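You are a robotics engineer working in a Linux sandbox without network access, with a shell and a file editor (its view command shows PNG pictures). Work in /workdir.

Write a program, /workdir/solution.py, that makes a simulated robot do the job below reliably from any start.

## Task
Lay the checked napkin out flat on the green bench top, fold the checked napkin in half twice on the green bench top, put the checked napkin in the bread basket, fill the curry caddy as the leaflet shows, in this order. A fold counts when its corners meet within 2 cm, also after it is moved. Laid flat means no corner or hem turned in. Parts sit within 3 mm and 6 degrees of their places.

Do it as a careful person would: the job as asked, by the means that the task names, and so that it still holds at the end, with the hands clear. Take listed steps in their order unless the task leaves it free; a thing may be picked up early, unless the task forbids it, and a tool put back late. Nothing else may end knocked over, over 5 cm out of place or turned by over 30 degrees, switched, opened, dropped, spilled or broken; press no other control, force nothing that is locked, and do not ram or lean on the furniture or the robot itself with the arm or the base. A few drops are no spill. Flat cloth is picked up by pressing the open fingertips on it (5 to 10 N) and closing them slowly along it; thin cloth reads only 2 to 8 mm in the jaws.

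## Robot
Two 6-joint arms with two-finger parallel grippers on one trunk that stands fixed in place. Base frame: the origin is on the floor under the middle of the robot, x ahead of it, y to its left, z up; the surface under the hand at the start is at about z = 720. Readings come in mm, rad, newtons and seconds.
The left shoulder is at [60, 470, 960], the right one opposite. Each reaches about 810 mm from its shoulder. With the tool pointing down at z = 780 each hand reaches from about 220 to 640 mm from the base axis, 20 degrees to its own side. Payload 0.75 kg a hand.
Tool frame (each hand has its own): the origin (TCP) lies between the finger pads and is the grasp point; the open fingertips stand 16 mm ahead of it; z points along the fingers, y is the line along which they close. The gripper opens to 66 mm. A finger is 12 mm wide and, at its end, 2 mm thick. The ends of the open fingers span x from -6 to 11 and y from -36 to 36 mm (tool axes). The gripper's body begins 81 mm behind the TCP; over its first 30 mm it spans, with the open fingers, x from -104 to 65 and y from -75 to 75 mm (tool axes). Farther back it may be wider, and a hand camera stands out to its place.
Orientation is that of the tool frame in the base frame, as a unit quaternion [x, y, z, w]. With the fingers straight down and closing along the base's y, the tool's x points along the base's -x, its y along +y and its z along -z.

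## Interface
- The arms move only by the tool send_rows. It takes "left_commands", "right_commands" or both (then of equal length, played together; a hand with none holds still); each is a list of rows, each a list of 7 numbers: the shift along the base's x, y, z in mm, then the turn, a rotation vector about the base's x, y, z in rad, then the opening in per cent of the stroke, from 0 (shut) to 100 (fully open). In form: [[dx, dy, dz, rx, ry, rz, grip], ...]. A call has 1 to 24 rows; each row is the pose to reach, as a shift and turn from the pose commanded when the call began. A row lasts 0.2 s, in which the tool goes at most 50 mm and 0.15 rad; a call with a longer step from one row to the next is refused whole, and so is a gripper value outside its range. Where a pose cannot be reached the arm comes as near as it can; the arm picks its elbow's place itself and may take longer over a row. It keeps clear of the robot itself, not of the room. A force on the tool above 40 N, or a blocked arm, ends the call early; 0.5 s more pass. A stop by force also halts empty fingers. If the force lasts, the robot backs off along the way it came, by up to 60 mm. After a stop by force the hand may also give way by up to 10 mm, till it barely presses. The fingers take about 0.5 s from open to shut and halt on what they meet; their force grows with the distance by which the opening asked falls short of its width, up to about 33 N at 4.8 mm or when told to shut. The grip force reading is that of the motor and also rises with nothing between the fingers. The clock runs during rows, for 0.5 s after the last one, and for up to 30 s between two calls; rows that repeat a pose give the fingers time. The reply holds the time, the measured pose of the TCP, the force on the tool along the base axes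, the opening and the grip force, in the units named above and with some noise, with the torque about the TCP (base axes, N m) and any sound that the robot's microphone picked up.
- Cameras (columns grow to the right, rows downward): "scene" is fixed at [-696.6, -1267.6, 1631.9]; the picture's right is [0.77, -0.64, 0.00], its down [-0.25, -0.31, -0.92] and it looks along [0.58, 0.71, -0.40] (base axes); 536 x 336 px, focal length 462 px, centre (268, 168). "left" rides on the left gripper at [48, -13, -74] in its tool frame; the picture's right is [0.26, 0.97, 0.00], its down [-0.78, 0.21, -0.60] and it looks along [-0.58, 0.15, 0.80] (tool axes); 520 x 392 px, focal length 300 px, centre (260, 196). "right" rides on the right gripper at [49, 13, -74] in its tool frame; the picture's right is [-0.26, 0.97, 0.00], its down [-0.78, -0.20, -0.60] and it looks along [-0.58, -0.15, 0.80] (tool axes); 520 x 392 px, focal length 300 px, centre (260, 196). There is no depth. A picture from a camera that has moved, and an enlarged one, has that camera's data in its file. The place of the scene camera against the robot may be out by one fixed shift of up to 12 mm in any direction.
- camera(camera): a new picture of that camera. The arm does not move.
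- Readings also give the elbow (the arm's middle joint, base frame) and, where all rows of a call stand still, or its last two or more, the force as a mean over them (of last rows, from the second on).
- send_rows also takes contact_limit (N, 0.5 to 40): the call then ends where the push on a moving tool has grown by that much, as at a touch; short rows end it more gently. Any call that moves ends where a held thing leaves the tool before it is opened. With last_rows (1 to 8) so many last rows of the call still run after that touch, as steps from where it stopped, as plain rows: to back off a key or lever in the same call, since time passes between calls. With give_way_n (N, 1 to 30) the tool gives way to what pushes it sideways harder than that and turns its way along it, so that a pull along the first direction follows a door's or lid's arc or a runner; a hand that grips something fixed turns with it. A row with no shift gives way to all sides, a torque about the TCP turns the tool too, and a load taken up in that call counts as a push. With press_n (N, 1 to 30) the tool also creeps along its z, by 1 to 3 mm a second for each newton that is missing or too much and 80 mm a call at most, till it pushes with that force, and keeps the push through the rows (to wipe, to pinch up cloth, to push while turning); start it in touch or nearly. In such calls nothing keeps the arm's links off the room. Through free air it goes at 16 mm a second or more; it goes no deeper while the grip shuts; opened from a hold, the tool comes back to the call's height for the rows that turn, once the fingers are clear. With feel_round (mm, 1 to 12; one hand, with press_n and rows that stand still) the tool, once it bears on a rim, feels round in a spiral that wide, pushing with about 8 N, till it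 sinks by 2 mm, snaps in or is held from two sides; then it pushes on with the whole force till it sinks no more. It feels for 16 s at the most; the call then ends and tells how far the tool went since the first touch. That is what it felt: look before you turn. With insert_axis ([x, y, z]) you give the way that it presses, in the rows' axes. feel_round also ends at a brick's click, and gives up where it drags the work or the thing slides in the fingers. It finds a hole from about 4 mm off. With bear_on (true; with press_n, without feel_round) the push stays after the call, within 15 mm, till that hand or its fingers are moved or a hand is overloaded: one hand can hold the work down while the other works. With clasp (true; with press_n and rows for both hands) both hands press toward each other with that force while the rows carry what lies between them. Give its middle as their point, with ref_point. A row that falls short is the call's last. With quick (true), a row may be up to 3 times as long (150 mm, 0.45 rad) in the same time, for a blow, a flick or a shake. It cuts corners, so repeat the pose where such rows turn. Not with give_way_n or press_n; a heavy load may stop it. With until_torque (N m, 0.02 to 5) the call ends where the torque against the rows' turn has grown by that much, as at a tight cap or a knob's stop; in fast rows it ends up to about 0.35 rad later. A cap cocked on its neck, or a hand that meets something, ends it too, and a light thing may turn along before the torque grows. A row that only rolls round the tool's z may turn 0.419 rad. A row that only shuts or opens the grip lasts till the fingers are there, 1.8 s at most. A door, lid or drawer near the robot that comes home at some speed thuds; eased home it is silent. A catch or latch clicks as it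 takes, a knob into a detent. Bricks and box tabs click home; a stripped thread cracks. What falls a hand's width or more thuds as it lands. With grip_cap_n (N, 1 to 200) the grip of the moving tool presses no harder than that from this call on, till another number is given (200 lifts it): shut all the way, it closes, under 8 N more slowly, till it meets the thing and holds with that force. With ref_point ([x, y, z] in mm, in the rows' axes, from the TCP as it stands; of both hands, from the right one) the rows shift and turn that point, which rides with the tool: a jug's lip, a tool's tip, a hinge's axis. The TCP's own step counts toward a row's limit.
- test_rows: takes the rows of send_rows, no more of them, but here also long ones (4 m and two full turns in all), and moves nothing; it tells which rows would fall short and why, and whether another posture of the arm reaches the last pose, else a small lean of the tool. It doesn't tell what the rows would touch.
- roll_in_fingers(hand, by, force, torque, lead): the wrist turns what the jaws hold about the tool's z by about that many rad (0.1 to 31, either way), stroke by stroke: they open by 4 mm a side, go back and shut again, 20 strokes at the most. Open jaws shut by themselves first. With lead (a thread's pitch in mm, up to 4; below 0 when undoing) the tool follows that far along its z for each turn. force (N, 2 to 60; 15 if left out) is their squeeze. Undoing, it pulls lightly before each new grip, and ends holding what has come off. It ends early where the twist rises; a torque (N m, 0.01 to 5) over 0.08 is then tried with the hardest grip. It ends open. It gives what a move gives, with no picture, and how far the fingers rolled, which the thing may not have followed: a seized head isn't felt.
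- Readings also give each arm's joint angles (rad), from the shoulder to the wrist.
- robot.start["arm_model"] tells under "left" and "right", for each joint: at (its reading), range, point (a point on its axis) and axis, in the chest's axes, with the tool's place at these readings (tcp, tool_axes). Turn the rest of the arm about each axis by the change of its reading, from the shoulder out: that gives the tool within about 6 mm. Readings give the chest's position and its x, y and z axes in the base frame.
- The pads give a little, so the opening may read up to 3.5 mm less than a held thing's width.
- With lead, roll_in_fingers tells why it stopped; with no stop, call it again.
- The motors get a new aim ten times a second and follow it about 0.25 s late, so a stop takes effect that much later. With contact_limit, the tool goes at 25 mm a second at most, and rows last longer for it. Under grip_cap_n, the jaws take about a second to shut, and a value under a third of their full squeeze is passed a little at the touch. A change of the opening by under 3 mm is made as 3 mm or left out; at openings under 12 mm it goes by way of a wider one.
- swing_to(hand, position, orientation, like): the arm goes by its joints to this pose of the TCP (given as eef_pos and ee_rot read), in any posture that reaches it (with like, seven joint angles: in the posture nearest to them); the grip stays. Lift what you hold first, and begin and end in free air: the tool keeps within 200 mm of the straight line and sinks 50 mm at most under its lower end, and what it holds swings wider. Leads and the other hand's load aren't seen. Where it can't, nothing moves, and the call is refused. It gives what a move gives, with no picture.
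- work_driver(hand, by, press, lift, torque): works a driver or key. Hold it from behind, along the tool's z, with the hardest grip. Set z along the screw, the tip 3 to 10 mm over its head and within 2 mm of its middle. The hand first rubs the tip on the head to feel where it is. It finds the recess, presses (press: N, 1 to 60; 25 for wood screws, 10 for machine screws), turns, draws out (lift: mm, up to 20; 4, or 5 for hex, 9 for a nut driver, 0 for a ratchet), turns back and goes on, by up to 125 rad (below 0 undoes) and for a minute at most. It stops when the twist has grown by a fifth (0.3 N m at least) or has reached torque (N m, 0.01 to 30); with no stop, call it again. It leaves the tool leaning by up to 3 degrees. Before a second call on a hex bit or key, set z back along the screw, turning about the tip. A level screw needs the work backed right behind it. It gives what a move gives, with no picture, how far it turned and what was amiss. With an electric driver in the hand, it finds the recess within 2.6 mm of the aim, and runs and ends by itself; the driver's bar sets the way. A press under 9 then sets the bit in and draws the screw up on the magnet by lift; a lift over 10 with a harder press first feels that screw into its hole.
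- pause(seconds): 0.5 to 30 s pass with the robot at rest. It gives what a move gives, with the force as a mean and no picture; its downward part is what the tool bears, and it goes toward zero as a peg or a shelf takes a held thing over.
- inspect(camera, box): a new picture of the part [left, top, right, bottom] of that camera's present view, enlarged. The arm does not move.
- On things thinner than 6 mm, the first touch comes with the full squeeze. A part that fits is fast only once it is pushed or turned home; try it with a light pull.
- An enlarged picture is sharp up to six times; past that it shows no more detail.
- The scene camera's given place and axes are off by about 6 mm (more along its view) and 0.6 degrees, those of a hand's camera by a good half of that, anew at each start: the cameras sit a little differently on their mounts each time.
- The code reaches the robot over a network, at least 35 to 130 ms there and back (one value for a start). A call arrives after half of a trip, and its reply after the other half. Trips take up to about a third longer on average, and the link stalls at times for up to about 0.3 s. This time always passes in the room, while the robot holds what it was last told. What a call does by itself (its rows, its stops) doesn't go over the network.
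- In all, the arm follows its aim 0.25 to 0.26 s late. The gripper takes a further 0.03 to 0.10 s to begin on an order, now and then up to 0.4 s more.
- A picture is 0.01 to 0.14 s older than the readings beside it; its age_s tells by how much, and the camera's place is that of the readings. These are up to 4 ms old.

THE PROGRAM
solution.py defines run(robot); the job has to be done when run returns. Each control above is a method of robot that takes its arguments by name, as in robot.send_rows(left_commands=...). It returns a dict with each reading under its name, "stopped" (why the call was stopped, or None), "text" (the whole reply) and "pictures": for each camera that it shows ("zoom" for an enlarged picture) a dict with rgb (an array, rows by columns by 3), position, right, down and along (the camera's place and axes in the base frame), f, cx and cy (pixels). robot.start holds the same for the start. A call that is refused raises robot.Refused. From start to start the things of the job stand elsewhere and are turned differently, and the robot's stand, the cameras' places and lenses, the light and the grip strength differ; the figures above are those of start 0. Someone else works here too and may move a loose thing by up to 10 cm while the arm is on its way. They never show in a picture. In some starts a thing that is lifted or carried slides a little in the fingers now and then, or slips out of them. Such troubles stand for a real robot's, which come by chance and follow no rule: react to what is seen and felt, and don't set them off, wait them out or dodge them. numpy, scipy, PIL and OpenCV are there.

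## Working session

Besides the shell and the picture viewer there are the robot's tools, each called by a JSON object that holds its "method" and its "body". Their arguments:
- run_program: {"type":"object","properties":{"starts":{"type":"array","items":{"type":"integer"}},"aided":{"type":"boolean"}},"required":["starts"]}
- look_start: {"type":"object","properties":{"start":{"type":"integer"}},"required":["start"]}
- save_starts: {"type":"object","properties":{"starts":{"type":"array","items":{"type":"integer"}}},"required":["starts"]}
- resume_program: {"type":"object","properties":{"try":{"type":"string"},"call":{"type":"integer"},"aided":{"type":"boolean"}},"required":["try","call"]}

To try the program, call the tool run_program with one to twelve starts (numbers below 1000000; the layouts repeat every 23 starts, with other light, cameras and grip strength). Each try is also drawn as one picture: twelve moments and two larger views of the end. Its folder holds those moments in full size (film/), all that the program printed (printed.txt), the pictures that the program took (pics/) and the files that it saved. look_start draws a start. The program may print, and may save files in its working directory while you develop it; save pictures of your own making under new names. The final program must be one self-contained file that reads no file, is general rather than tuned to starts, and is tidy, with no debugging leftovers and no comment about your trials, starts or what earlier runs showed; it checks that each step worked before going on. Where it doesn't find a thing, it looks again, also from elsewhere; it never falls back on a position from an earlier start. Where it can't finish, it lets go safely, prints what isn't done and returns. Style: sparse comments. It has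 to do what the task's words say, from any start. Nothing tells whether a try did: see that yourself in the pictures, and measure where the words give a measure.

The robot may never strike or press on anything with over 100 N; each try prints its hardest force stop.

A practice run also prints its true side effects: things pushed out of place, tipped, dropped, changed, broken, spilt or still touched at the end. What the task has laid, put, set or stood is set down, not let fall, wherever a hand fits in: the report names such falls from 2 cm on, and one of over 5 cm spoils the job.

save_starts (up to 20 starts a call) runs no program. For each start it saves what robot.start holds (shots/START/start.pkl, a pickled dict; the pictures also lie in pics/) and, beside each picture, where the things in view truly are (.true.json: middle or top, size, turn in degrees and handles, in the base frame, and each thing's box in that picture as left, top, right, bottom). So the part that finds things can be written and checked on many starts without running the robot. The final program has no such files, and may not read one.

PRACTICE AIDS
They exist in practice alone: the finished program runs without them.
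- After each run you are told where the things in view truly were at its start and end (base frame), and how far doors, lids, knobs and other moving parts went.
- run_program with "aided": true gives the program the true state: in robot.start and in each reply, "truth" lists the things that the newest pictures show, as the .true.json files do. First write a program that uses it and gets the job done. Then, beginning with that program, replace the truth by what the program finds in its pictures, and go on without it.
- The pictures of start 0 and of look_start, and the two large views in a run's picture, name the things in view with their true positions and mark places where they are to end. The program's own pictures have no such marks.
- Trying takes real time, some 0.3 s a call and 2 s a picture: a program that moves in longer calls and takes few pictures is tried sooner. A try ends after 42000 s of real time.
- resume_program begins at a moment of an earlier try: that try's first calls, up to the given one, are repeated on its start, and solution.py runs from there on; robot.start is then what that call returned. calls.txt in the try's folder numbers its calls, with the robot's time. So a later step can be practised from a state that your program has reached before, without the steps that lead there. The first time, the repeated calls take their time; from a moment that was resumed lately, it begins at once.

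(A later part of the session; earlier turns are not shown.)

```bash
cd /workdir; cat src/e_cloth.py src/g_basket.py src/f_parts.py
```

```text
# ---------------------------------------------------------------- seeing the napkin

FINE = 2.0
GRID = np.dstack(np.meshgrid(np.arange(120, 740, FINE), np.arange(-500, 440, FINE), indexing="ij"))
CHECK = 35.0
PINCH = 60.0
HEM_INSET = 41.0
CORNER_GAP = 12.5


def on_grid(field, xy, outside=0.0):
    return sample(field, (np.asarray(xy)[..., ::-1] - GRID[0, 0, ::-1]) / FINE, outside)


class Cloth:
    """The napkin's outline and weave as seen from above; earlier views count first."""

    def __init__(self, views, bench, height=2.0, least=0.06):
        cover, self.dye = np.zeros((2, *GRID.shape[:2]), np.float32)
        self.unseen = np.ones(GRID.shape[:2], bool)
        for v in views:
            uv = v.pixels(GRID, height)
            new = self.unseen & (sample(v.free, uv) > 0.99)
            cover[new] = sample(v.mask("napkin"), uv)[new]
            self.dye[new] = 1 - np.exp(-sample(v.a, uv)[new])
            self.unseen &= ~new
        mask = (cover > 0.5) & (on_map(bench.to_leaflet, GRID) > 6) & (bench.to_caddy(GRID) > 4)
        mask &= GRID[..., 0] > bench.front - 8
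        for key in set(LOOSE) & set(bench.parts):
            for xy in (bench.parts[key], views[0].onto(views[0].pixels(bench.parts[key], ROUND[key[0]][1]), height)):
                mask &= np.linalg.norm(GRID - xy, axis=2) > 27
        mask = cv2.morphologyEx(mask.astype(np.uint8), cv2.MORPH_CLOSE, disc(3))
        self.mask = ndimage.binary_fill_holes(largest(opened(mask, 3), self.dye > 0.55))
        self.points = GRID[self.mask]
        self.area = len(self.points) * FINE ** 2 / NAPKIN ** 2
        self.found = self.area > least
        if not self.found:
            return
        self.middle = self.points.mean(0)
        self.depth = FINE * (ndimage.distance_transform_edt(self.mask) - ndimage.distance_transform_edt(~self.mask))
        line = max(cv2.findContours(self.mask.astype(np.uint8), cv2.RETR_EXTERNAL, cv2.CHAIN_APPROX_NONE)[0], key=len)
        self.outline = GRID[line[:, 0, 1], line[:, 0, 0]]
        hidden = on_grid(cv2.dilate((self.unseen & (GRID[..., 0] > bench.front + 8)).astype(np.uint8), disc(5)), self.outline) > 0
        self.hidden = self.outline[hidden].mean(0) if hidden.sum() > 3 else None

    def distance(self, xy):
        return -on_grid(self.depth, xy, -999.0)

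    def hem_likeness(self, edge, inward):
        """How much the weave inside each edge point looks like flat cloth that ends in a hem there."""
        deep, along = [g.ravel() for g in np.meshgrid(np.arange(3, 72, 3.0), np.arange(-18, 19, 3.0))]
        across = inward[:, ::-1] * vec(-1, 1)
        xy = edge[:, None] + deep[:, None] * inward[:, None] + along[:, None] * across[:, None]
        dye = on_grid(self.dye, xy)
        dye -= dye.mean(1, keepdims=True)
        rows, columns = [dye @ np.exp(2j * math.pi * u / CHECK) / len(u) for u in (deep, along)]
        flat = np.clip(4 * abs(rows) * abs(columns) / (dye.var(1) + 1e-6) / 0.8, 0, 1)
        # a hem runs along the middle of a stripe
        return flat, flat * np.cos(np.angle(rows)) ** 4

    def holds(self):
        """Places to pinch just inside the outline: edge point, inward direction, flatness and hem likeness."""
        line = ndimage.gaussian_filter1d(self.outline, 1.0, axis=0, mode="wrap")
        along = np.roll(line, -7, 0) - np.roll(line, 7, 0)
        inward = along[:, ::-1] * vec(-1, 1) / (np.linalg.norm(along, axis=1, keepdims=True) + 1e-9)
        inward *= np.sign((self.distance(line - 5 * inward) - self.distance(line + 5 * inward)).sum())
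        edge, inward = (line - inward * FINE / 2)[::2], inward[::2]
        tips = [edge + inward * (HEM_INSET + k * PINCH / 2) for k in (-1, 0, 1)]
        fits = (self.distance(tips[0]) < -7) & (self.distance(tips[1]) < -14) & (self.distance(tips[2]) < -12)
        edge, inward = edge[fits], inward[fits]
        return (edge, inward, *self.hem_likeness(edge, inward))

    def weave_shift(self, view, xy, facing):
        """How far the checks round xy lie, in a close picture, from where they were seen from above."""
        axes = rz(facing)[:2, :2]
        local = np.dstack(np.meshgrid(*[np.arange(-44, 45, 2.0)] * 2)).reshape(-1, 2)
        points = xy + local @ axes.T
        uv = view.pixels(points, 2)
        keep = (sample(view.free, uv) > 0.99) & (self.distance(points) < -8)
        if keep.sum() < 250:
            return np.zeros(2)
        phase = local[keep] * 2 * math.pi / CHECK
        dyes = np.c_[1 - np.exp(-sample(view.a, uv)), on_grid(self.dye, points)][keep]
        fit = np.linalg.lstsq(np.c_[np.cos(phase), np.sin(phase), np.ones(len(phase))], dyes, rcond=None)[0]
        waves = fit[:2] + 1j * fit[2:4]
        return axes @ np.angle(waves[:, 0] / waves[:, 1]) * CHECK / (2 * math.pi)

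    def box(self):
        """Corners of the smallest rectangle round the napkin."""
        (x, y), (a, b), turn = cv2.minAreaRect(self.outline.astype(np.float32))
        return cv2.boxPoints(((x, y), (a + FINE, b + FINE), turn)).astype(float)

    def sides(self):
        box = self.box()
        return sorted([box[1] - box[0], box[2] - box[1]], key=norm)

    def turn(self):
        return angle(self.sides()[1])

    def reach(self, start, ahead):
        """How far the cloth goes on from a point on it."""
        steps = np.arange(0, 250.0)
        return float(np.argmax(self.distance(start + np.outer(steps, ahead)) > 0))

    def corner(self, near, inward):
        """Where the edges meet that run from near there along the rows of `inward`, and how far off the cloth stays."""
        local = (self.outline - near) @ inward.T
        local = local[(local < 80).all(1)]
        if not len(local):
            return None
        xy = near + (local.min(0) - FINE / 2) @ inward
        return xy, float(self.distance(xy))

    def corners(self):
        box = self.box()
        found = [self.corner(box[i], np.array([unit(box[i - k] - box[i]) for k in (1, 3)])) for i in range(4)]
        return np.array([c[0] if c else xy for c, xy in zip(found, box)])

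    def lengths(self):
        corners = self.corners()
        return np.sort(np.linalg.norm(corners - np.roll(corners, 1, 0), axis=1))

    def bite(self):
        """How deep the worst gap in a corner or an edge is."""
        corners = self.corners()
        return float(self.distance(np.linspace(corners, np.roll(corners, 1, 0), 40)).max())

    def is_flat(self):
        return self.area > 0.95 and self.lengths()[0] > NAPKIN - 12 and self.bite() < CORNER_GAP

    def is_folded(self, length):
        """Whether the layers lie on each other as a rectangle that long and half a napkin wide."""
        wide, long = map(norm, self.sides())
        return bool(NAPKIN / 2 - 22 < wide < NAPKIN / 2 + 22 and length - 22 < long < length + 26
                    and (self.distance(self.box()) < 24).all())


# ---------------------------------------------------------------- the basket

BASKET_WALL = 108.0


class Basket:
    """Finds the basket and slides it with the right hand, to make room for the napkin."""

    def __init__(self, rig, bench):
        self.rig, self.bench = rig, bench

    def find(self):
        rig, last = self.rig, self.bench.basket
        rig.rise(HANDS, 125)
        edges = []
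        for shift in ((0, 0), (0, -110), (0, 110), (100, 0), (-100, 0)):
            rig.swing({"right": viewpoint("right", last[:2] + shift, 430)})
            view = rig.look("right")
            edges.append((view, basket_edge(view)))
            pose = fit_basket(edges)
            if pose is not None:
                self.bench.basket = np.r_[pose[:2], last[2] + wrap(pose[2] - last[2], math.pi / 2)]
                return self.bench.basket
        raise Failed("the basket was not found")

    def wall_grip(self, start, goal, cloth):
        """A function from the basket's pose to the hand's, for the handiest place on its wall."""
        def grip(side, along, flip, lean):
            def pose(at, height):
                out = heading(at[2] + side)
                xy = at[:2] + out * BASKET_WALL + perp(out) * along
                return above(xy, height), tool(at[2] + side + flip, lean)
            return pose

        options = []
        for side, along, flip, lean in itertools.product(
                np.arange(4) * math.pi / 2, (0, -45, 45), (math.pi / 2, -math.pi / 2), (0, 0.25, -0.25)):
            pose = grip(side, along, flip, lean)
            ends = [pose(at, z) for at in (start, goal) for z in (12, 100)]
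            turn = max(abs(joints_at("right", *p)[5]) for p in ends)
            if turn < 2.2 and all(can_reach("right", *p) and self.bench.headroom("right", *p) > 10 for p in ends):
                room = min(float(cloth.distance(ends[0][0][:2])), 45)
                options.append((room - 0.15 * abs(along) - 30 * abs(lean) - 3 * turn, len(options), pose))
        if not options:
            raise Failed("the basket is out of reach")
        return max(options)[2]

    def slide(self, goal, cloth):
        rig = self.rig
        for _ in range(4):
            start = self.bench.basket
            pose = self.wall_grip(start, goal, cloth)
            rig.swing({"right": (*pose(start, 100), 50)})
            rig.go("right", pose(start, 48))
            if rig.go("right", pose(start, 25), pose(start, 13), step=12):
                rig.set_grip({"right": 0}, grip_cap_n=15)
                if rig.opening("right") > 2:
                    rig.go("right", *[pose(start + (goal - start) * t, 15) for t in (0.25, 0.5, 0.75, 1, 1)], step=20)
                rig.set_grip({"right": 30})
            miss = goal - self.find()
            if norm(miss[:2]) < 15 and abs(miss[2]) < 0.14:
                return
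        raise Failed("the basket could not be slid to its place")

    def make_room(self, cloth):
        """Stands the basket square beside the work place."""
        x, y, yaw = self.find()
        limit, skew = self.bench.work[1] - NAPKIN / 2 - 50 - BASKET / 2, wrap(yaw, math.pi / 2)
        if y > limit + 20 or abs(skew) > 0.2 or not 350 < x < 560:
            self.slide(vec(np.clip(x, 375, 535), min(y, limit), yaw - skew), cloth)


# ---------------------------------------------------------------- pots and lids

# how far the fingertips reach down past the measured circle
GRIP_DEPTH = {"pot": 23.0, "lid": -5.0}
GRIP_WIDTH = {"pot": (38.0, 53.0), "lid": (8.0, 19.0)}
# how deep each part goes into its seat
SEAT_DEPTH = {"pot": 12.0, "lid": 6.0}
KNOB_RADIUS, KNOB_HEIGHT = 8.0, 13.5
PART_LEANS = (0, 0.12, -0.12, 0.24, -0.24, 0.36, -0.36, 0.48)


class Parts:
    """Finds, lifts and sets down pots and lids with the left hand."""

    def __init__(self, rig, bench):
        self.rig, self.bench = rig, bench

    def clear(self, tip, r):
        return can_reach("left", tip, r) and self.bench.headroom("left", tip, r) > 6

    def travel(self, tip, r, opening, quick=True):
        rig = self.rig
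        rig.rise(["left"], 125)
        a, b = joints_at("left", *rig.pose("left")), joints_at("left", tip, r)
        direct = all(self.clear(*pose_at("left", a + (b - a) * t)) for t in (0.25, 0.5, 0.75))
        if not (direct and rig.swing({"left": (tip, r, opening)}, quick)):
            rig.swing({"left": (*HOME["left"][:2], opening)}, quick)
            rig.swing({"left": (tip, r, opening)}, quick)

    def attitude(self, xy, key, leans=PART_LEANS):
        """The turn of the hand with most room at xy, as (room, yaw, lean)."""
        bench, options = self.bench, []
        toward = bearing("left", xy)
        for lean in leans:
            for yaw in toward + np.arange(-2.4, 2.41, 0.2):
                r = tool(yaw, lean)
                if not (self.clear(above(xy, 12), r) and can_reach("left", above(xy, 125), r)):
                    continue
                fingers = xy + np.outer([-48, -36, 36, 48], perp(heading(yaw)))
                room = min(bench.to_parts(fingers, key).min() - 8, bench.headroom("left", above(xy, 12), r) - 4, 18)
                if bench.to_caddy(xy) > 0:
                    room = min(room, bench.to_caddy(fingers).min() - 4)
                if bench.cloth:
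                    room = min(room, np.maximum(bench.cloth.distance(fingers), -10).min() + 4)
                options.append((room - 12 * abs(lean) - 2.5 * abs(yaw - toward), yaw, lean))
            if options and max(options)[0] > 12:
                break
        return max(options, default=None)

    def in_caddy(self, key):
        return self.bench.to_caddy(self.bench.parts[key]) < 0

    def spot(self, key, near, view, on_pot=False):
        """The middle of a part's circle in space, with its distance taken from its size."""
        radius, height = ROUND[key[0]][0], near[2] - BENCH
        fit = fit_round(view, *key, near[:2], height, reach=10.0)
        if fit is not None and on_pot:
            fit = fit_edge(view, fit[0], radius, height, 6, 0.09)
        if fit is None or fit[2] < 0.4 or abs(fit[1] / radius - 1) > 0.14:
            return None
        return view.p + (above(fit[0], height) - view.p) * radius / fit[1]

    def search(self, key):
        """Looks for a part from above, first where it was last seen."""
        bench = self.bench
        last = [bench.parts[key]] if key in bench.parts else []
        for xy in last + [vec(x, y) for y in (420, 230, 540, 30) for x in (340, 520)]:
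            self.travel(*viewpoint("left", xy, 400))
            if key in bench.note(self.rig.look("left")):
                return
        raise Failed("the %s %s was not found" % key[::-1])

    def find_caddy(self):
        for shift in ((0, 0), (0, 90), (0, -90), (-90, 0)):
            self.travel(*viewpoint("left", self.bench.caddy()[:2] + shift, 430))
            if self.bench.note_caddy(self.rig.look("left")):
                return
        raise Failed("the caddy was not found")

    def holds(self, kind):
        return GRIP_WIDTH[kind][0] < self.rig.opening("left") < GRIP_WIDTH[kind][1]

    def pick(self, key, leans=PART_LEANS):
        """Takes a part up. Returns the hand's lean and where the part's circle lies from the fingertips."""
        rig, kind, lost = self.rig, key[0], key not in self.bench.parts
        for _ in range(7):
            if lost:
                self.search(key)
            raised = self.in_caddy(key)
            at = above(self.bench.parts[key], SEATED[kind] + 3 if raised else ROUND[kind][1])
            best = self.attitude(at[:2], key, leans) or self.attitude(at[:2], key)
            if best is None:
                raise Failed("the %s %s is out of reach" % key[::-1])
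            r = tool(*best[1:])
            self.travel(at - (135 + BENCH - at[2]) * r[:, 2], r, STROKE)
            at = self.spot(key, at, rig.look("left"), raised and kind == "lid")
            if at is not None:
                rig.go("left", (at - (30 if kind == "pot" else 42) * r[:, 2], r), step=35)
                at = self.spot(key, at, rig.look("left"), raised and kind == "lid")
            lost = at is None
            if lost:
                continue
            self.bench.parts[key] = at[:2]
            # the pads meet the part 8 mm behind the fingertips
            tip = at - (GRIP_DEPTH[kind] - 8) * UP + 8 * r[:, 2]
            rig.go("left", (tip - 26 * r[:, 2], r, STROKE if kind == "pot" else 36))
            if rig.settle("left", tip, r, 2.0):
                rig.set_grip({"left": 0}, grip_cap_n=30)
            tip, r = rig.pose("left")
            if self.holds(kind):
                rig.go("left", (tip + 25 * UP, r), (above(tip, 125), r), step=30)
                if self.holds(kind):
                    return best[2], (at - tip) @ r * vec(1, 0, 1)
            rig.set_grip({"left": STROKE})
        raise Failed("the %s %s could not be lifted" % key[::-1])

    def set_down(self, key, tip, r, depth=0.0):
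        """Lowers the held part to its place, feels for its seat if it stays on the rim, and lets go."""
        rig, kind = self.rig, key[0]
        rig.glide("left", tip + (depth + 4) * UP, r, (30, 15, 7, 2.5, 0) if depth else (25, 0))
        if not self.holds(kind):
            rig.set_grip({"left": STROKE})
            self.search(key)
            return False
        rig.touch(["left"], 3, 7 if depth else 4)
        if kind == "pot" and depth and rig.pose("left")[0][2] > tip[2] + 6:
            rig.set_grip({"left": 0}, 2, press_n=5, feel_round=4, **DOWN)
        rig.set_grip({"left": 62 if kind == "pot" else 34}, 2)
        tip, r = rig.pose("left")
        rig.go("left", (tip - 30 * r[:, 2], r), (tip - 70 * r[:, 2], r, STROKE), step=30)
        return True

    def parking(self, key, lean):
        """A free place for a part, out of the napkin's way, and the hand's turn there."""
        bench = self.bench
        places = MAP[::3, ::3].reshape(-1, 2)
        places = places[(places[:, 1] > bench.work[1]) & (bench.to_work(places) > 85) & (places[:, 0] > max(bench.front + 45, 265))]
        room = np.min([bench.to_parts(places, key) - 25, bench.to_caddy(places) - 20,
                       on_map(bench.to_wall, places) - 60, on_map(bench.to_leaflet, places) - 70], 0)
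        if bench.cloth:
            room = np.minimum(room, bench.cloth.distance(places) - 30)
        for i in np.argsort(0.03 * np.linalg.norm(places - bench.parts[key], axis=1) - np.minimum(room, 35))[:120]:
            best = room[i] > 8 and self.attitude(places[i], key, (0,)) and self.attitude(places[i], key, (lean,))
            if best:
                return places[i], tool(*best[1:])
        raise Failed("there is no room to put the %s %s aside" % key[::-1])

    def park(self, key, lean, offset):
        xy, r = self.parking(key, lean)
        tip = above(xy, ROUND[key[0]][1]) - r @ offset
        self.travel(above(tip, 125), r, 0, quick=False)
        if not self.holds(key[0]):
            self.search(key)
            return False
        self.bench.parts[key] = xy
        return self.set_down(key, tip, r)

    def move_aside(self, key):
        if not any(self.park(key, *self.pick(key)) for _ in range(4)):
            raise Failed("the %s %s could not be put aside" % key[::-1])

    def sighting(self, target, yaw, lean):
        """A pose from which the target shows just beyond the held part."""
        shift, turn = self.rig.arms["left"].lens()
        for more, height in itertools.product((0, 0.1, 0.2, 0.3, -0.1), (135, 160)):
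            r = tool(yaw, lean + more)
            ray, to_tip = r @ turn @ vec(0, -0.56, 1), TIP * r[:, 2] - r @ shift
            tip = target + to_tip - ray * (target[2] + to_tip[2] - BENCH - height) / ray[2]
            if self.clear(tip, r):
                return tip, r
        return None

    def aim(self, key, under, lean, offset):
        """Looks at the seat and at the part in the fingers. Returns the part's goal and the hand's turn and tip there."""
        rig = self.rig
        target = above(self.bench.parts[under], SEATED[under[0]])
        best = self.attitude(target[:2], key, (lean,))
        pose = best and self.sighting(target, *best[1:])
        if not pose:
            return None
        self.travel(*pose, 0, quick=False)
        view, (tip, r) = rig.look("left"), rig.pose("left")
        seen, target = self.spot(key, tip + r @ offset, view), self.spot(under, target, view)
        if target is None:
            return None
        offset = offset if seen is None else (seen - tip) @ r
        goal, r = target + (SEATED[key[0]] - SEATED[under[0]]) * UP, tool(*best[1:])
        return goal, r, goal - r @ offset

    def sits(self, key, goal):
        view = self.rig.look("left")
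        seen = self.spot(key, goal, view, key[0] == "lid")
        if seen is None:
            self.search(key)
            return False
        self.bench.parts[key] = seen[:2]
        if key[0] == "pot":
            return norm((seen - goal)[:2]) < 3.5 and seen[2] - goal[2] < 9
        knob = fit_edge(view, seen[:2], KNOB_RADIUS, seen[2] - BENCH + KNOB_HEIGHT, 4, 0.09)[0]
        return norm((seen - goal)[:2]) < 4 and seen[2] - goal[2] < 4 and norm(knob - seen[:2]) < 1.6

    def seat(self, key):
        """Puts a pot in its ring or a lid on its pot. One that does not sit is first stood on the bench again."""
        under = ("ring" if key[0] == "pot" else "pot", key[1])
        for _ in range(7):
            leans = [a for a in PART_LEANS if self.attitude(self.bench.parts[under], key, (a,))]
            held = self.pick(key, leans)
            plan = None if self.in_caddy(key) else self.aim(key, under, *held)
            if not self.holds(key[0]):
                self.search(key)
            elif plan is None:
                self.park(key, *held)
                self.find_caddy()
            elif self.set_down(key, plan[2], plan[1], SEAT_DEPTH[key[0]]):
                self.bench.parts[key] = plan[0][:2]
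                if self.sits(key, plan[0]):
                    return
        raise Failed("the %s %s does not sit in its place" % key[::-1])

    def fill_caddy(self):
        for key in LOOSE:
            self.seat(key)
```

```bash
cd /workdir; cat exp/trace.py exp/t11.py exp/t15.py exp/t16.py
```

```text
import sys, os, pickle, time
START = int(os.getcwd().split('start')[-1].split('_')[0]) if 'start' in os.getcwd() else -1
class Tee:
    def __init__(s): s.f=open('log.txt','w')
    def write(s,x): s.f.write(x); s.f.flush()
    def flush(s): pass
np.set_printoptions(precision=1,suppress=True,linewidth=250)
STACK=[]
class Spy:
    def __init__(s,robot): s.r=robot; s.start=robot.start; s.Refused=robot.Refused; s.log=[]; s.n=0; s.tag=''; s.truth=robot.start.get('truth'); s.t=robot.start.get('time_s',0); s.T={}; s.fmax=0; s.times=[]; s.t0=time.time()
    def __getattr__(s,name):
        def call(**k):
            if s.t>G.get('limit',1e9): G['limit']=1e9; raise TimeUp
            t0=time.time(); r=getattr(s.r,name)(**k); s.n+=1; s.last=r
            s.times.append((s.n,name,'.'.join(STACK[-2:]),r.get('time_s',s.t)-s.t,time.time()-t0)); s.t=r.get('time_s',s.t)
            if r.get('truth'): s.truth=r['truth']; s.T.update({t['name']:t for t in s.truth})
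            for p in (r.get('pictures') or {}).values():
                p=dict(p); rgb=p.pop('rgb'); p['jpg']=cv2.imencode('.png',np.asarray(rgb,np.uint8))[1]
                p.update(cam=k.get('camera'),truth=r.get('truth'),tag=s.tag or '.'.join(STACK[-2:]),n=s.n,t=s.t); s.log.append(p)
            if name=='send_rows':
                extra=[l[:260] for l in r['text'].split('\n') if l and not l.startswith(('time_s','left_','right_','chest','left joints','right joints','stops so far','head pan'))]
                if extra: print('   ! call',s.n,'t=%.1f'%s.t,'.'.join(STACK[-2:]),extra)
            return r
        return call
G={}
def brief(x):
    if isinstance(x,Cloth): return 'Cloth(%.2f)'%x.area
    if isinstance(x,dict): return '{'+' '.join(f'{brief(k)}:{brief(v)}' for k,v in x.items())+'}'
    if isinstance(x,(tuple,list)): return '('+' '.join(map(brief,x))+')'
    if isinstance(x,(float,np.floating)): return '%.2f'%x
    if isinstance(x,np.ndarray): return str(x) if x.size<5 else 'M'
    return str(x) if isinstance(x,(str,int,bool,np.bool_,type(None))) else '_'
def traced(cls,name,after=None,quiet=False):
    f=getattr(cls,name)
    def w(self,*a,**k):
        spy=G['spy']; STACK.append(name); n0=spy.n; r='EXC'
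        try: r=f(self,*a,**k); return r
        finally:
            if not quiet: print(' '*len(STACK)+f'{name} #{n0}-{spy.n} t={spy.t:.0f}',brief(a)[:150],'->',brief(r)[:200])
            if after: after(self,a,r)
            STACK.pop()
    setattr(cls,name,w)
def napkin_truth(tag=''):
    for t in G['spy'].truth or []:
        if 'own_corners' in t:
            C=np.array(t['own_corners'],float); d=lambda i,j:int(norm(C[i]-C[j]))
            print('NAP',tag,'#%d'%G['spy'].n,(C-vec(0,0,720)).astype(int).tolist(),t['lies_open'],'top',t['top_z']-720,'sides',[d(i,i-3) for i in range(4)],'diag',d(0,2),d(1,3))
def scene(tag,c=None,r=260):
    spy=G['spy']; old,spy.tag=spy.tag,tag
    if 'scene' not in G: G['scene']=spy.start.get('pictures',{}).get('scene') or spy.camera(camera='scene')['pictures']['scene']
    p=G['scene']; X=(vec(400,30,860) if c is None else c)-p['position']; z=X@p['along']; u=p['cx']+p['f']*(X@p['right'])/z; v=p['cy']+p['f']*(X@p['down'])/z; k=p['f']*r/z
    spy.inspect(camera='scene',box=[int(x) for x in (max(0,u-k*1.33),max(0,v-k),min(536,u+k*1.33),min(336,v+k))]); spy.tag=old; napkin_truth(tag)
def snap(tag,hands=HANDS):
    spy=G['spy']; old,spy.tag=spy.tag,tag
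    for h in hands: spy.camera(camera=h)
    spy.tag=old
def show(tag,hands=HANDS):
    g=G['rig']; print('   ',tag,*[f"{h[0]} {g.pose(h)[0]-vec(0,0,720)} F{np.array(g.read.get(h+'_mean force',g.read[h+'_force']))} o{g.opening(h)}" for h in hands])
def part_truth(key):
    for n,t in G['spy'].T.items():
        w=n.split()
        if (w[-1],w[0])==tuple(key): return np.r_[t['centre'][:2],t['centre'][2]-720]
def save_state():
    g=G['rig']; pickle.dump(dict(x={h:g.arms[h].x for h in HANDS},bench=dict(G['bench'].__dict__,cloth=None) if 'bench' in G else None,extra=G.get('extra')),open('state.pkl','wb'))
def load_state(rig,path):
    S=pickle.load(open(path,'rb')); b=Bench.__new__(Bench); b.__dict__=S['bench']
    for h in HANDS: rig.arms[h].x=S['x'][h]
    G['bench']=b; G['extra']=S.get('extra'); return b
def run(robot):
    sys.stdout=Tee(); G['spy']=Spy(robot); G['rig']=rig=Rig(G['spy'])
    try: body(rig)
    except BaseException:
        import traceback; traceback.print_exc(file=sys.stdout); print('EXCEPTION',file=sys.stderr)
    save_state(); pickle.dump(G['spy'].log,open('log.pkl','wb')); pickle.dump(G['spy'].times,open('times.pkl','wb')); print('END t=%.0f real %.0f'%(G['spy'].t,time.time()-G['spy'].t0))
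class TimeUp(BaseException): pass
def true3():
    return np.array([t['own_corners'] for t in G['spy'].T.values() if 'own_corners' in t][0],float)
def aided(): return any('own_corners' in t for t in G['spy'].T.values())
def spread_of():
    if not aided(): return None
    C=true3(); return sorted(int(norm(C[i]-C[j])) for i in range(4) for j in range(i))
def pairs(tag):
    if not aided(): return
    C=true3(); i=min(((0,1),(2,3)),((0,3),(1,2)),key=lambda q:sum(norm(C[a]-C[b]) for a,b in q))
    print('PAIRS',tag,*[f'{(C[a]-vec(0,0,720)).astype(int)} d{(C[b]-C[a]).astype(int)} {norm(C[a]-C[b]):.0f} |' for a,b in i],'D',spread_of())
for n in ('search','pick','move_aside','seat','aim','sits','park','find_caddy','set_down'): traced(Parts,n)
for n in ('find','slide'): traced(Basket,n)
traced(Napkin,'look',lambda s,a,r:(napkin_truth('look'),None if isinstance(r,str) else print('     seen',r.corners().round().astype(int).tolist(),'box',np.linalg.norm(r.sides(),axis=1),'lengths',r.lengths(),'bite %.1f'%r.bite(),'D',spread_of())))
for n in ('pull','make_room','lay','first_fold','second_fold','stow','drop','save','end_hold','is_stowed'): traced(Napkin,n)
traced(Napkin,'unfold',lambda s,a,r:print('     widest %.2f stalled %d'%(s.widest,s.stalled)),quiet=True)
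def up(s,a,r): print('     spots',brief(s.spots),'leans',brief(s.leans),'floor',brief(s.floor)); show('up',s.hands); snap('up',s.hands); napkin_truth('up')
traced(Hold,'pinch',up,quiet=True)
traced(Hold,'stretch',lambda s,a,r:(print('     gap %.0f'%s.gap),scene('hang')),quiet=True)
traced(Rig,'press',lambda s,a,r:(show('touch',a[0]),print('     M',*[G['rig'].read[h+'_moment'] for h in a[0]])),quiet=True)
traced(Cloth,'weave_shift')
traced(Hold,'fling',lambda s,a,r:(show('landed',s.hands),snap('landed',s.hands[-1:]),napkin_truth('landed'),pairs('landed') if len(a[3])<7 else 0),quiet=True)
traced(Hold,'topple',lambda s,a,r:(scene('toppled',vec(420,20,750),190),pairs('toppled')),quiet=True)
traced(Hold,'slide',lambda s,a,r:(print('     leans',brief(s.leans)),show('slid')))
traced(Hold,'iron',quiet=True)
_iron=Hold.iron
def iron(s,way):
    if way==0: show('inside',s.hands); snap('inside',s.hands); pairs('inside')
    _iron(s,way)
Hold.iron=iron
MOCK='mock' in os.getcwd()
MOCK='mock' in os.getcwd()
def near_good():
    C=true3(); i=np.argsort(C[:,0])[:2]; d=C[i[0]]-C[i[1]]; return 321<norm(d)<340 and abs(d[0])<120
_press=Rig.press
def press(self,hands,force):
    if force==8: scene('preslide',vec(370,20,750),190)
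    _press(self,hands,force)
Rig.press=press
traced(Hold,'slide',lambda s,a,r:scene('slid',vec(390,40,750),190),quiet=True)
def near_hold(cloth):
    facing = wrap(cloth.turn(), math.pi / 2)
    corners = sorted(cloth.corners(), key=lambda c: c @ heading(facing))
    return Hold(G['rig'], side_by_side(np.mean(corners[:2], 0) + HEM_INSET * heading(facing), facing, WIDE))
def body(rig):
    G['bench']=bench=survey(rig); spy=G['spy']; print('survey t=%.0f'%spy.t,len(bench.parts),bench.front,bench.work,bench.basket); save_state()
    parts=Parts(rig,bench); basket=Basket(rig,bench); nap=Napkin(rig,bench,parts,basket)
    G['limit']=480
    cloth=nap.look(); basket.make_room(nap.work,cloth); cloth=nap.make_room(cloth); save_state()
    flat=False
    for turn in range(14):
        try:
            print('STATE flat',cloth.is_flat(),'open',true_open(),'near',near_good())
            flat|=cloth.is_flat()
            if near_good() and true_open()>.8 and (spy.t>265 or flat and spy.t>205 or MOCK):
                if nap.in_the_way(cloth): cloth=nap.make_room(cloth)
                print('BASE1',spy.n); nap.first_fold(cloth); cloth=nap.look()
                if spread_of()[1]>40 and not MOCK: continue
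                print('BASE2',spy.n); nap.second_fold(cloth); cloth=nap.look()
                if cloth.area>.36: continue
                print('BASE3',spy.n); rig.home(['left']); nap.stow(cloth); basket.find(); napkin_truth('end'); print('FINAL',spread_of())
                scene('end',above(bench.basket[:2],20),170)
                rig.swing({'right':viewpoint('right',bench.basket[:2],300)}); snap('basket',['right'])
                return
            if flat and near_good() and not nap.in_the_way(cloth):
                hold=near_hold(cloth); hold.pinch(cloth); nap.spread(hold,-1)
            else: nap.unfold(cloth,turn)
        except Slipped: print('SLIPPED'); nap.drop()
        cloth=nap.look()
def body(rig):
    spy=G['spy']
    bench=load_state(rig,'/workdir/runs/031_start8/state.pkl')
    parts=Parts(rig,bench); basket=Basket(rig,bench); nap=Napkin(rig,bench,parts,basket); nap.laid_toward=1
    if MOCK: bench.basket=vec(391,-310,0)
    _flat=Cloth.is_flat
    Cloth.is_flat=lambda s: s.area>.93
    for k in range(5):
        print('STEP',k,spy.n)
        try: nap.next_step()
        except Slipped as e: print('SLIPPED'); nap.save(*e.args)
        if nap.steps_done in (0,4): break
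    napkin_truth('end'); pairs('end'); scene('end',above(bench.basket[:2],20),170)
_carry=Hold.carry
def carry(s,*stops,**k):
    if len(stops)==len(FOLD_LANDING) and k.get('step')==19:
        snap('flung',['right']); pairs('flung'); _carry(s,*stops[:2],**k); show('relift'); snap('relift',['right']); pairs('relift'); stops=stops[2:]
    if len(stops)==len(STOWING):
        snap('mid',['right']); pairs('mid'); _carry(s,*stops[:3],**k); snap('rim',['right']); pairs('rim'); stops=stops[3:]
    _carry(s,*stops,**k)
Hold.carry=carry
def body(rig):
    spy=G['spy']
    bench=load_state(rig,'/workdir/runs/041_start8/state.pkl')
    parts=Parts(rig,bench); basket=Basket(rig,bench); nap=Napkin(rig,bench,parts,basket); nap.laid_toward=1; nap.steps_done=2
    for k in range(2):
        print('STEP',k,spy.n)
        try: nap.next_step()
        except Slipped as e: print('SLIPPED'); nap.save(*e.args)
        if nap.steps_done in (0,4): break
    napkin_truth('end'); pairs('end')
```

```bash
cd /workdir; cat runs/042_start8/log.txt | cut -c1-260; echo; grep -n "second_fold\|PAIRS\|NAP\|spots\|up l\|landed" runs/041_start8/log.txt | cut -c1-240
```

```text
STEP 0 0
 look #0-5 t=228 () -> Cloth(0.52)
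NAP look #5 [[378, -137, 3], [386, -137, 1], [251, 169, 1], [249, 171, 2]] 0.51 top 15.0 sides [8, 334, 3, 333] diag 331 337
     seen [[249, 174], [384, -142], [542, -79], [407, 239]] box [171.3 347.4] lengths [170.3 170.9 343.7 344.9] bite 7.8 D [3, 8, 331, 333, 334, 337]
   weave_shift #8-8 t=232 (_ [446.1  69.4] -1.17) -> [ 0.1 -0.4]
   weave_shift #9-9 t=232 (_ [344.9  26.3] -1.17) -> [-2.6 -1.4]
    touch l [445.   67.5   3.8] F[ 3.1 -1.8 11.2] o59.6 r [342.8  25.3   5.7] F[ 1.1  3.5 11.9] o59.9
     M [0.25, 0.1, 0.0] [0.16, -0.01, 0.03]
     spots {left:([446.1  69.4] -1.17) right:([344.9  26.3] -1.17)} leans {left:0.25 right:0.40} floor {left:0.02 right:0.94}
    up l [441.8  70.4  30.1] F[ 1.5 -2.2 -3. ] o2.5 r [343.3  23.7  35. ] F[ 1.1  4.4 -2.4] o2.1
NAP up #16 [[370, -117, 2], [376, -116, 1], [252, 144, 1], [253, 147, 2]] 0.45 top 46.0 sides [6, 288, 3, 288] diag 286 290
PAIRS flung [249  29   1] d[-12  26  -1] 29 | [229  44   0] d[ 1 -1  1] 2 | D [1, 13, 13, 23, 25, 28]
    relift l [353.1 143.1 130.9] F[ 2.5 -3.8 -1.7] o2.5 r [284.3  56.3 120.2] F[ 0.5  0.1 -1.8] o2.1
PAIRS relift [260  33   1] d[-15  25   0] 29 | [240  47   1] d[ 2 -1  1] 2 | D [2, 12, 12, 22, 24, 29]
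    landed l [450.5  83.9  12.8] F[ 4.9 -4.  -0.1] o2.8 r [388.4  -9.3  23.4] F[-3.4 -1.8  2.1] o2.1
NAP landed #26 [[257, 35, 2], [249, 62, 1], [242, 54, 1], [244, 55, 2]] 0.25 top 34.0 sides [28, 10, 2, 23] diag 24 8
PAIRS landed [257  35   2] d[-8 27 -1] 28 | [242  54   1] d[2 1 1] 2 | D [2, 8, 10, 23, 24, 28]
NAP toppled #30 [[257, 35, 2], [249, 62, 1], [242, 55, 1], [244, 56, 2]] 0.27 top 30.0 sides [28, 9, 2, 24] diag 25 7
PAIRS toppled [257  35   2] d[-8 27 -1] 28 | [242  55   1] d[2 1 1] 2 | D [2, 7, 9, 24, 25, 28]
 second_fold #5-30 t=260 (Cloth(0.52)) -> None
STEP 1 30
 look #30-34 t=264 () -> Cloth(0.27)
NAP look #34 [[257, 35, 2], [249, 62, 1], [242, 55, 1], [244, 56, 2]] 0.27 top 30.0 sides [28, 9, 2, 24] diag 25 7
     seen [[239, 49], [387, -45], [482, 102], [335, 197]] box [175.5 176.5] lengths [175.1 175.4 175.6 176.4] bite 14.1 D [2, 7, 9, 24, 25, 28]
  find #34-36 t=266 () -> [ 391.3 -305.9   -0. ]
   weave_shift #39-39 t=270 (_ [395.2  53.3] -0.58) -> [0.6 0. ]
    touch r [395.2  54.2   4.1] F[ 2.9  3.7 11.9] o59.6
     M [0.07, -0.05, -0.01]
     spots {right:([395.2  53.3] -0.58)} leans {right:0.20} floor {right:0.69}
    up r [393.6  50.1  30.3] F[ 0.3  0.1 -2.4] o7.7
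NAP up #45 [[265, 20, 1], [256, 48, 1], [249, 40, 1], [261, 39, 3]] 0.23 top 48.0 sides [29, 10, 12, 19] diag 25 10
PAIRS mid [267  45   1] d[10 28  2] 30 | [289  55   3] d[ 11 -24   1] 26 | D [21, 24, 26, 29, 35, 47]
PAIRS rim [ 300 -111    1] d[19 23  1] 30 | [ 312 -137    3] d[ -2 -23   7] 24 | D [24, 28, 29, 49, 50, 73]
    inside r [ 390.8 -340.8   19.7] F[ 2.   1.8 -1.3] o2.1
PAIRS inside [ 299 -201   13] d[12  3 22] 25 | [ 307 -229    7] d[ -3 -25   1] 25 | D [25, 25, 29, 41, 53, 62]
    touch r [ 386.7 -340.9   10. ] F[0.4 1.4 4.2] o2.2
     M [-0.01, -0.01, -0.02]
 stow #34-54 t=300 (Cloth(0.27)) -> None
  find #54-56 t=301 () -> [ 391.2 -306.    -0. ]
 is_stowed #54-57 t=301 () -> False
NAP end #57 [[298, -202, 11], [312, -197, 36], [311, -220, 7], [304, -239, 7]] 0.23 top 49.0 sides [29, 37, 20, 37] diag 22 51
PAIRS end [ 298 -202   11] d[14  5 25] 29 | [ 311 -220    7] d[ -7 -19   0] 20 | D [20, 22, 29, 37, 37, 51]
END t=301 real 1029

3:NAP look #6 [[241, -148, 2], [574, -148, 4], [579, 177, 1], [245, 187, 1]] 0.99 top 8.0 sides [333, 325, 334, 335] diag 468 469
9:     spots {left:([414.6 162.4] -0.01) right:([ 412.4 -125.6] -0.01)} leans {left:-0.00 right:-0.00} floor {left:1.34 right:-0.91}
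10:    up l [412.7 161.6  32.3] F[ 3.3 -2.  -2. ] o2.0 r [ 404.7 -132.2   28. ] F[ 1.5  1.6 -2.6] o1.8
11:NAP up #18 [[256, -144, 1], [543, -152, 4], [554, 180, 1], [267, 190, 1]] 0.87 top 46.0 sides [287, 332, 287, 334] diag 440 439
13:NAP hang #23 [[400, -143, 38], [410, -144, 40], [410, 190, 39], [405, 190, 41]] 0.08 top 206.0 sides [10, 334, 5, 333] diag 333 334
14:    landed l [497.5 169.4  11.1] F[-5.6  2.5  2. ] o2.0 r [ 497.9 -128.3    9.3] F[-5.8 -2.8  3.3] o2.0
15:NAP landed #28 [[342, -143, 3], [350, -145, 1], [344, 189, 1], [344, 191, 2]] 0.48 top 24.0 sides [8, 334, 2, 334] diag 332 336
16:PAIRS landed [ 342 -143    3] d[ 8 -2 -2] 8 | [344 189   1] d[0 2 1] 2 | D [2, 8, 332, 334, 334, 336]
17:NAP toppled #31 [[342, -143, 3], [350, -146, 1], [345, 188, 1], [345, 190, 2]] 0.51 top 15.0 sides [8, 334, 2, 333] diag 331 336
18:PAIRS toppled [ 342 -143    3] d[ 8 -3 -2] 9 | [345 188   1] d[0 2 1] 2 | D [2, 8, 331, 333, 334, 336]
22:NAP look #35 [[342, -143, 3], [350, -146, 1], [345, 188, 1], [345, 190, 2]] 0.51 top 15.0 sides [8, 334, 2, 333] diag 331 336
29: second_fold #35-42 t=223 (Cloth(0.52)) -> None
32:NAP look #47 [[378, -137, 3], [386, -137, 1], [251, 169, 1], [249, 171, 2]] 0.51 top 15.0 sides [8, 334, 3, 333] diag 331 337
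38:     spots {left:([445.7  69.6] -1.17) right:([344.5  26.5] -1.17)} leans {left:0.25 right:0.40} floor {left:-0.09 right:0.89}
39:    up l [441.3  69.7  29.3] F[ 0.8 -0.3 -1.9] o2.4 r [343.3  24.   36.1] F[ 2.3  5.1 -3.2] o2.2
40:NAP up #58 [[366, -117, 2], [374, -117, 1], [251, 142, 1], [253, 145, 2]] 0.44 top 48.0 sides [8, 286, 3, 285] diag 283 288
41:    landed l [451.   79.3  15.4] F[-2.  -0.4  1.2] o2.7 r [382.4 -10.2  14.7] F[-2.8 -2.1  2.8] o2.1
42:NAP landed #65 [[253, 35, 2], [246, 58, 1], [241, 53, 1], [243, 54, 2]] 0.25 top 28.0 sides [24, 7, 2, 21] diag 21 5
43:PAIRS landed [253  35   2] d[-7 23 -1] 24 | [241  53   1] d[2 1 1] 2 | D [2, 5, 7, 21, 21, 24]
44:NAP toppled #68 [[253, 35, 2], [246, 58, 1], [241, 53, 1], [243, 54, 2]] 0.27 top 26.0 sides [24, 7, 2, 21] diag 21 5
45:PAIRS toppled [253  35   2] d[-7 23 -1] 24 | [241  53   1] d[2 1 1] 2 | D [2, 5, 7, 21, 21, 24]
46: second_fold #47-68 t=257 (Cloth(0.52)) -> None
49:NAP look #72 [[253, 35, 2], [246, 58, 1], [241, 53, 1], [243, 54, 2]] 0.27 top 26.0 sides [24, 7, 2, 21] diag 21 5
54:     spots {right:([417.9  32.1] -0.61)} leans {right:0.20} floor {right:0.36}
56:NAP up #81 [[244, 50, 2], [236, 78, 1], [230, 73, 1], [249, 56, 3]] 0.23 top 50.0 sides [29, 7, 25, 7] diag 26 25
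60:NAP end #87 [[300, -212, 5], [309, -201, 11], [303, -200, 12], [301, -230, 8]] 0.25 top 33.0 sides [15, 6, 30, 18] diag 14 30
61:PAIRS end [ 300 -212    5] d[  1 -18   3] 18 | [ 309 -201   11] d[-6  1  1] 6 | D [6, 14, 15, 18, 30, 30]
62:NAP end #88 [[300, -212, 5], [309, -201, 11], [303, -200, 12], [301, -230, 8]] 0.25 top 33.0 sides [15, 6, 30, 18] diag 14 30
```

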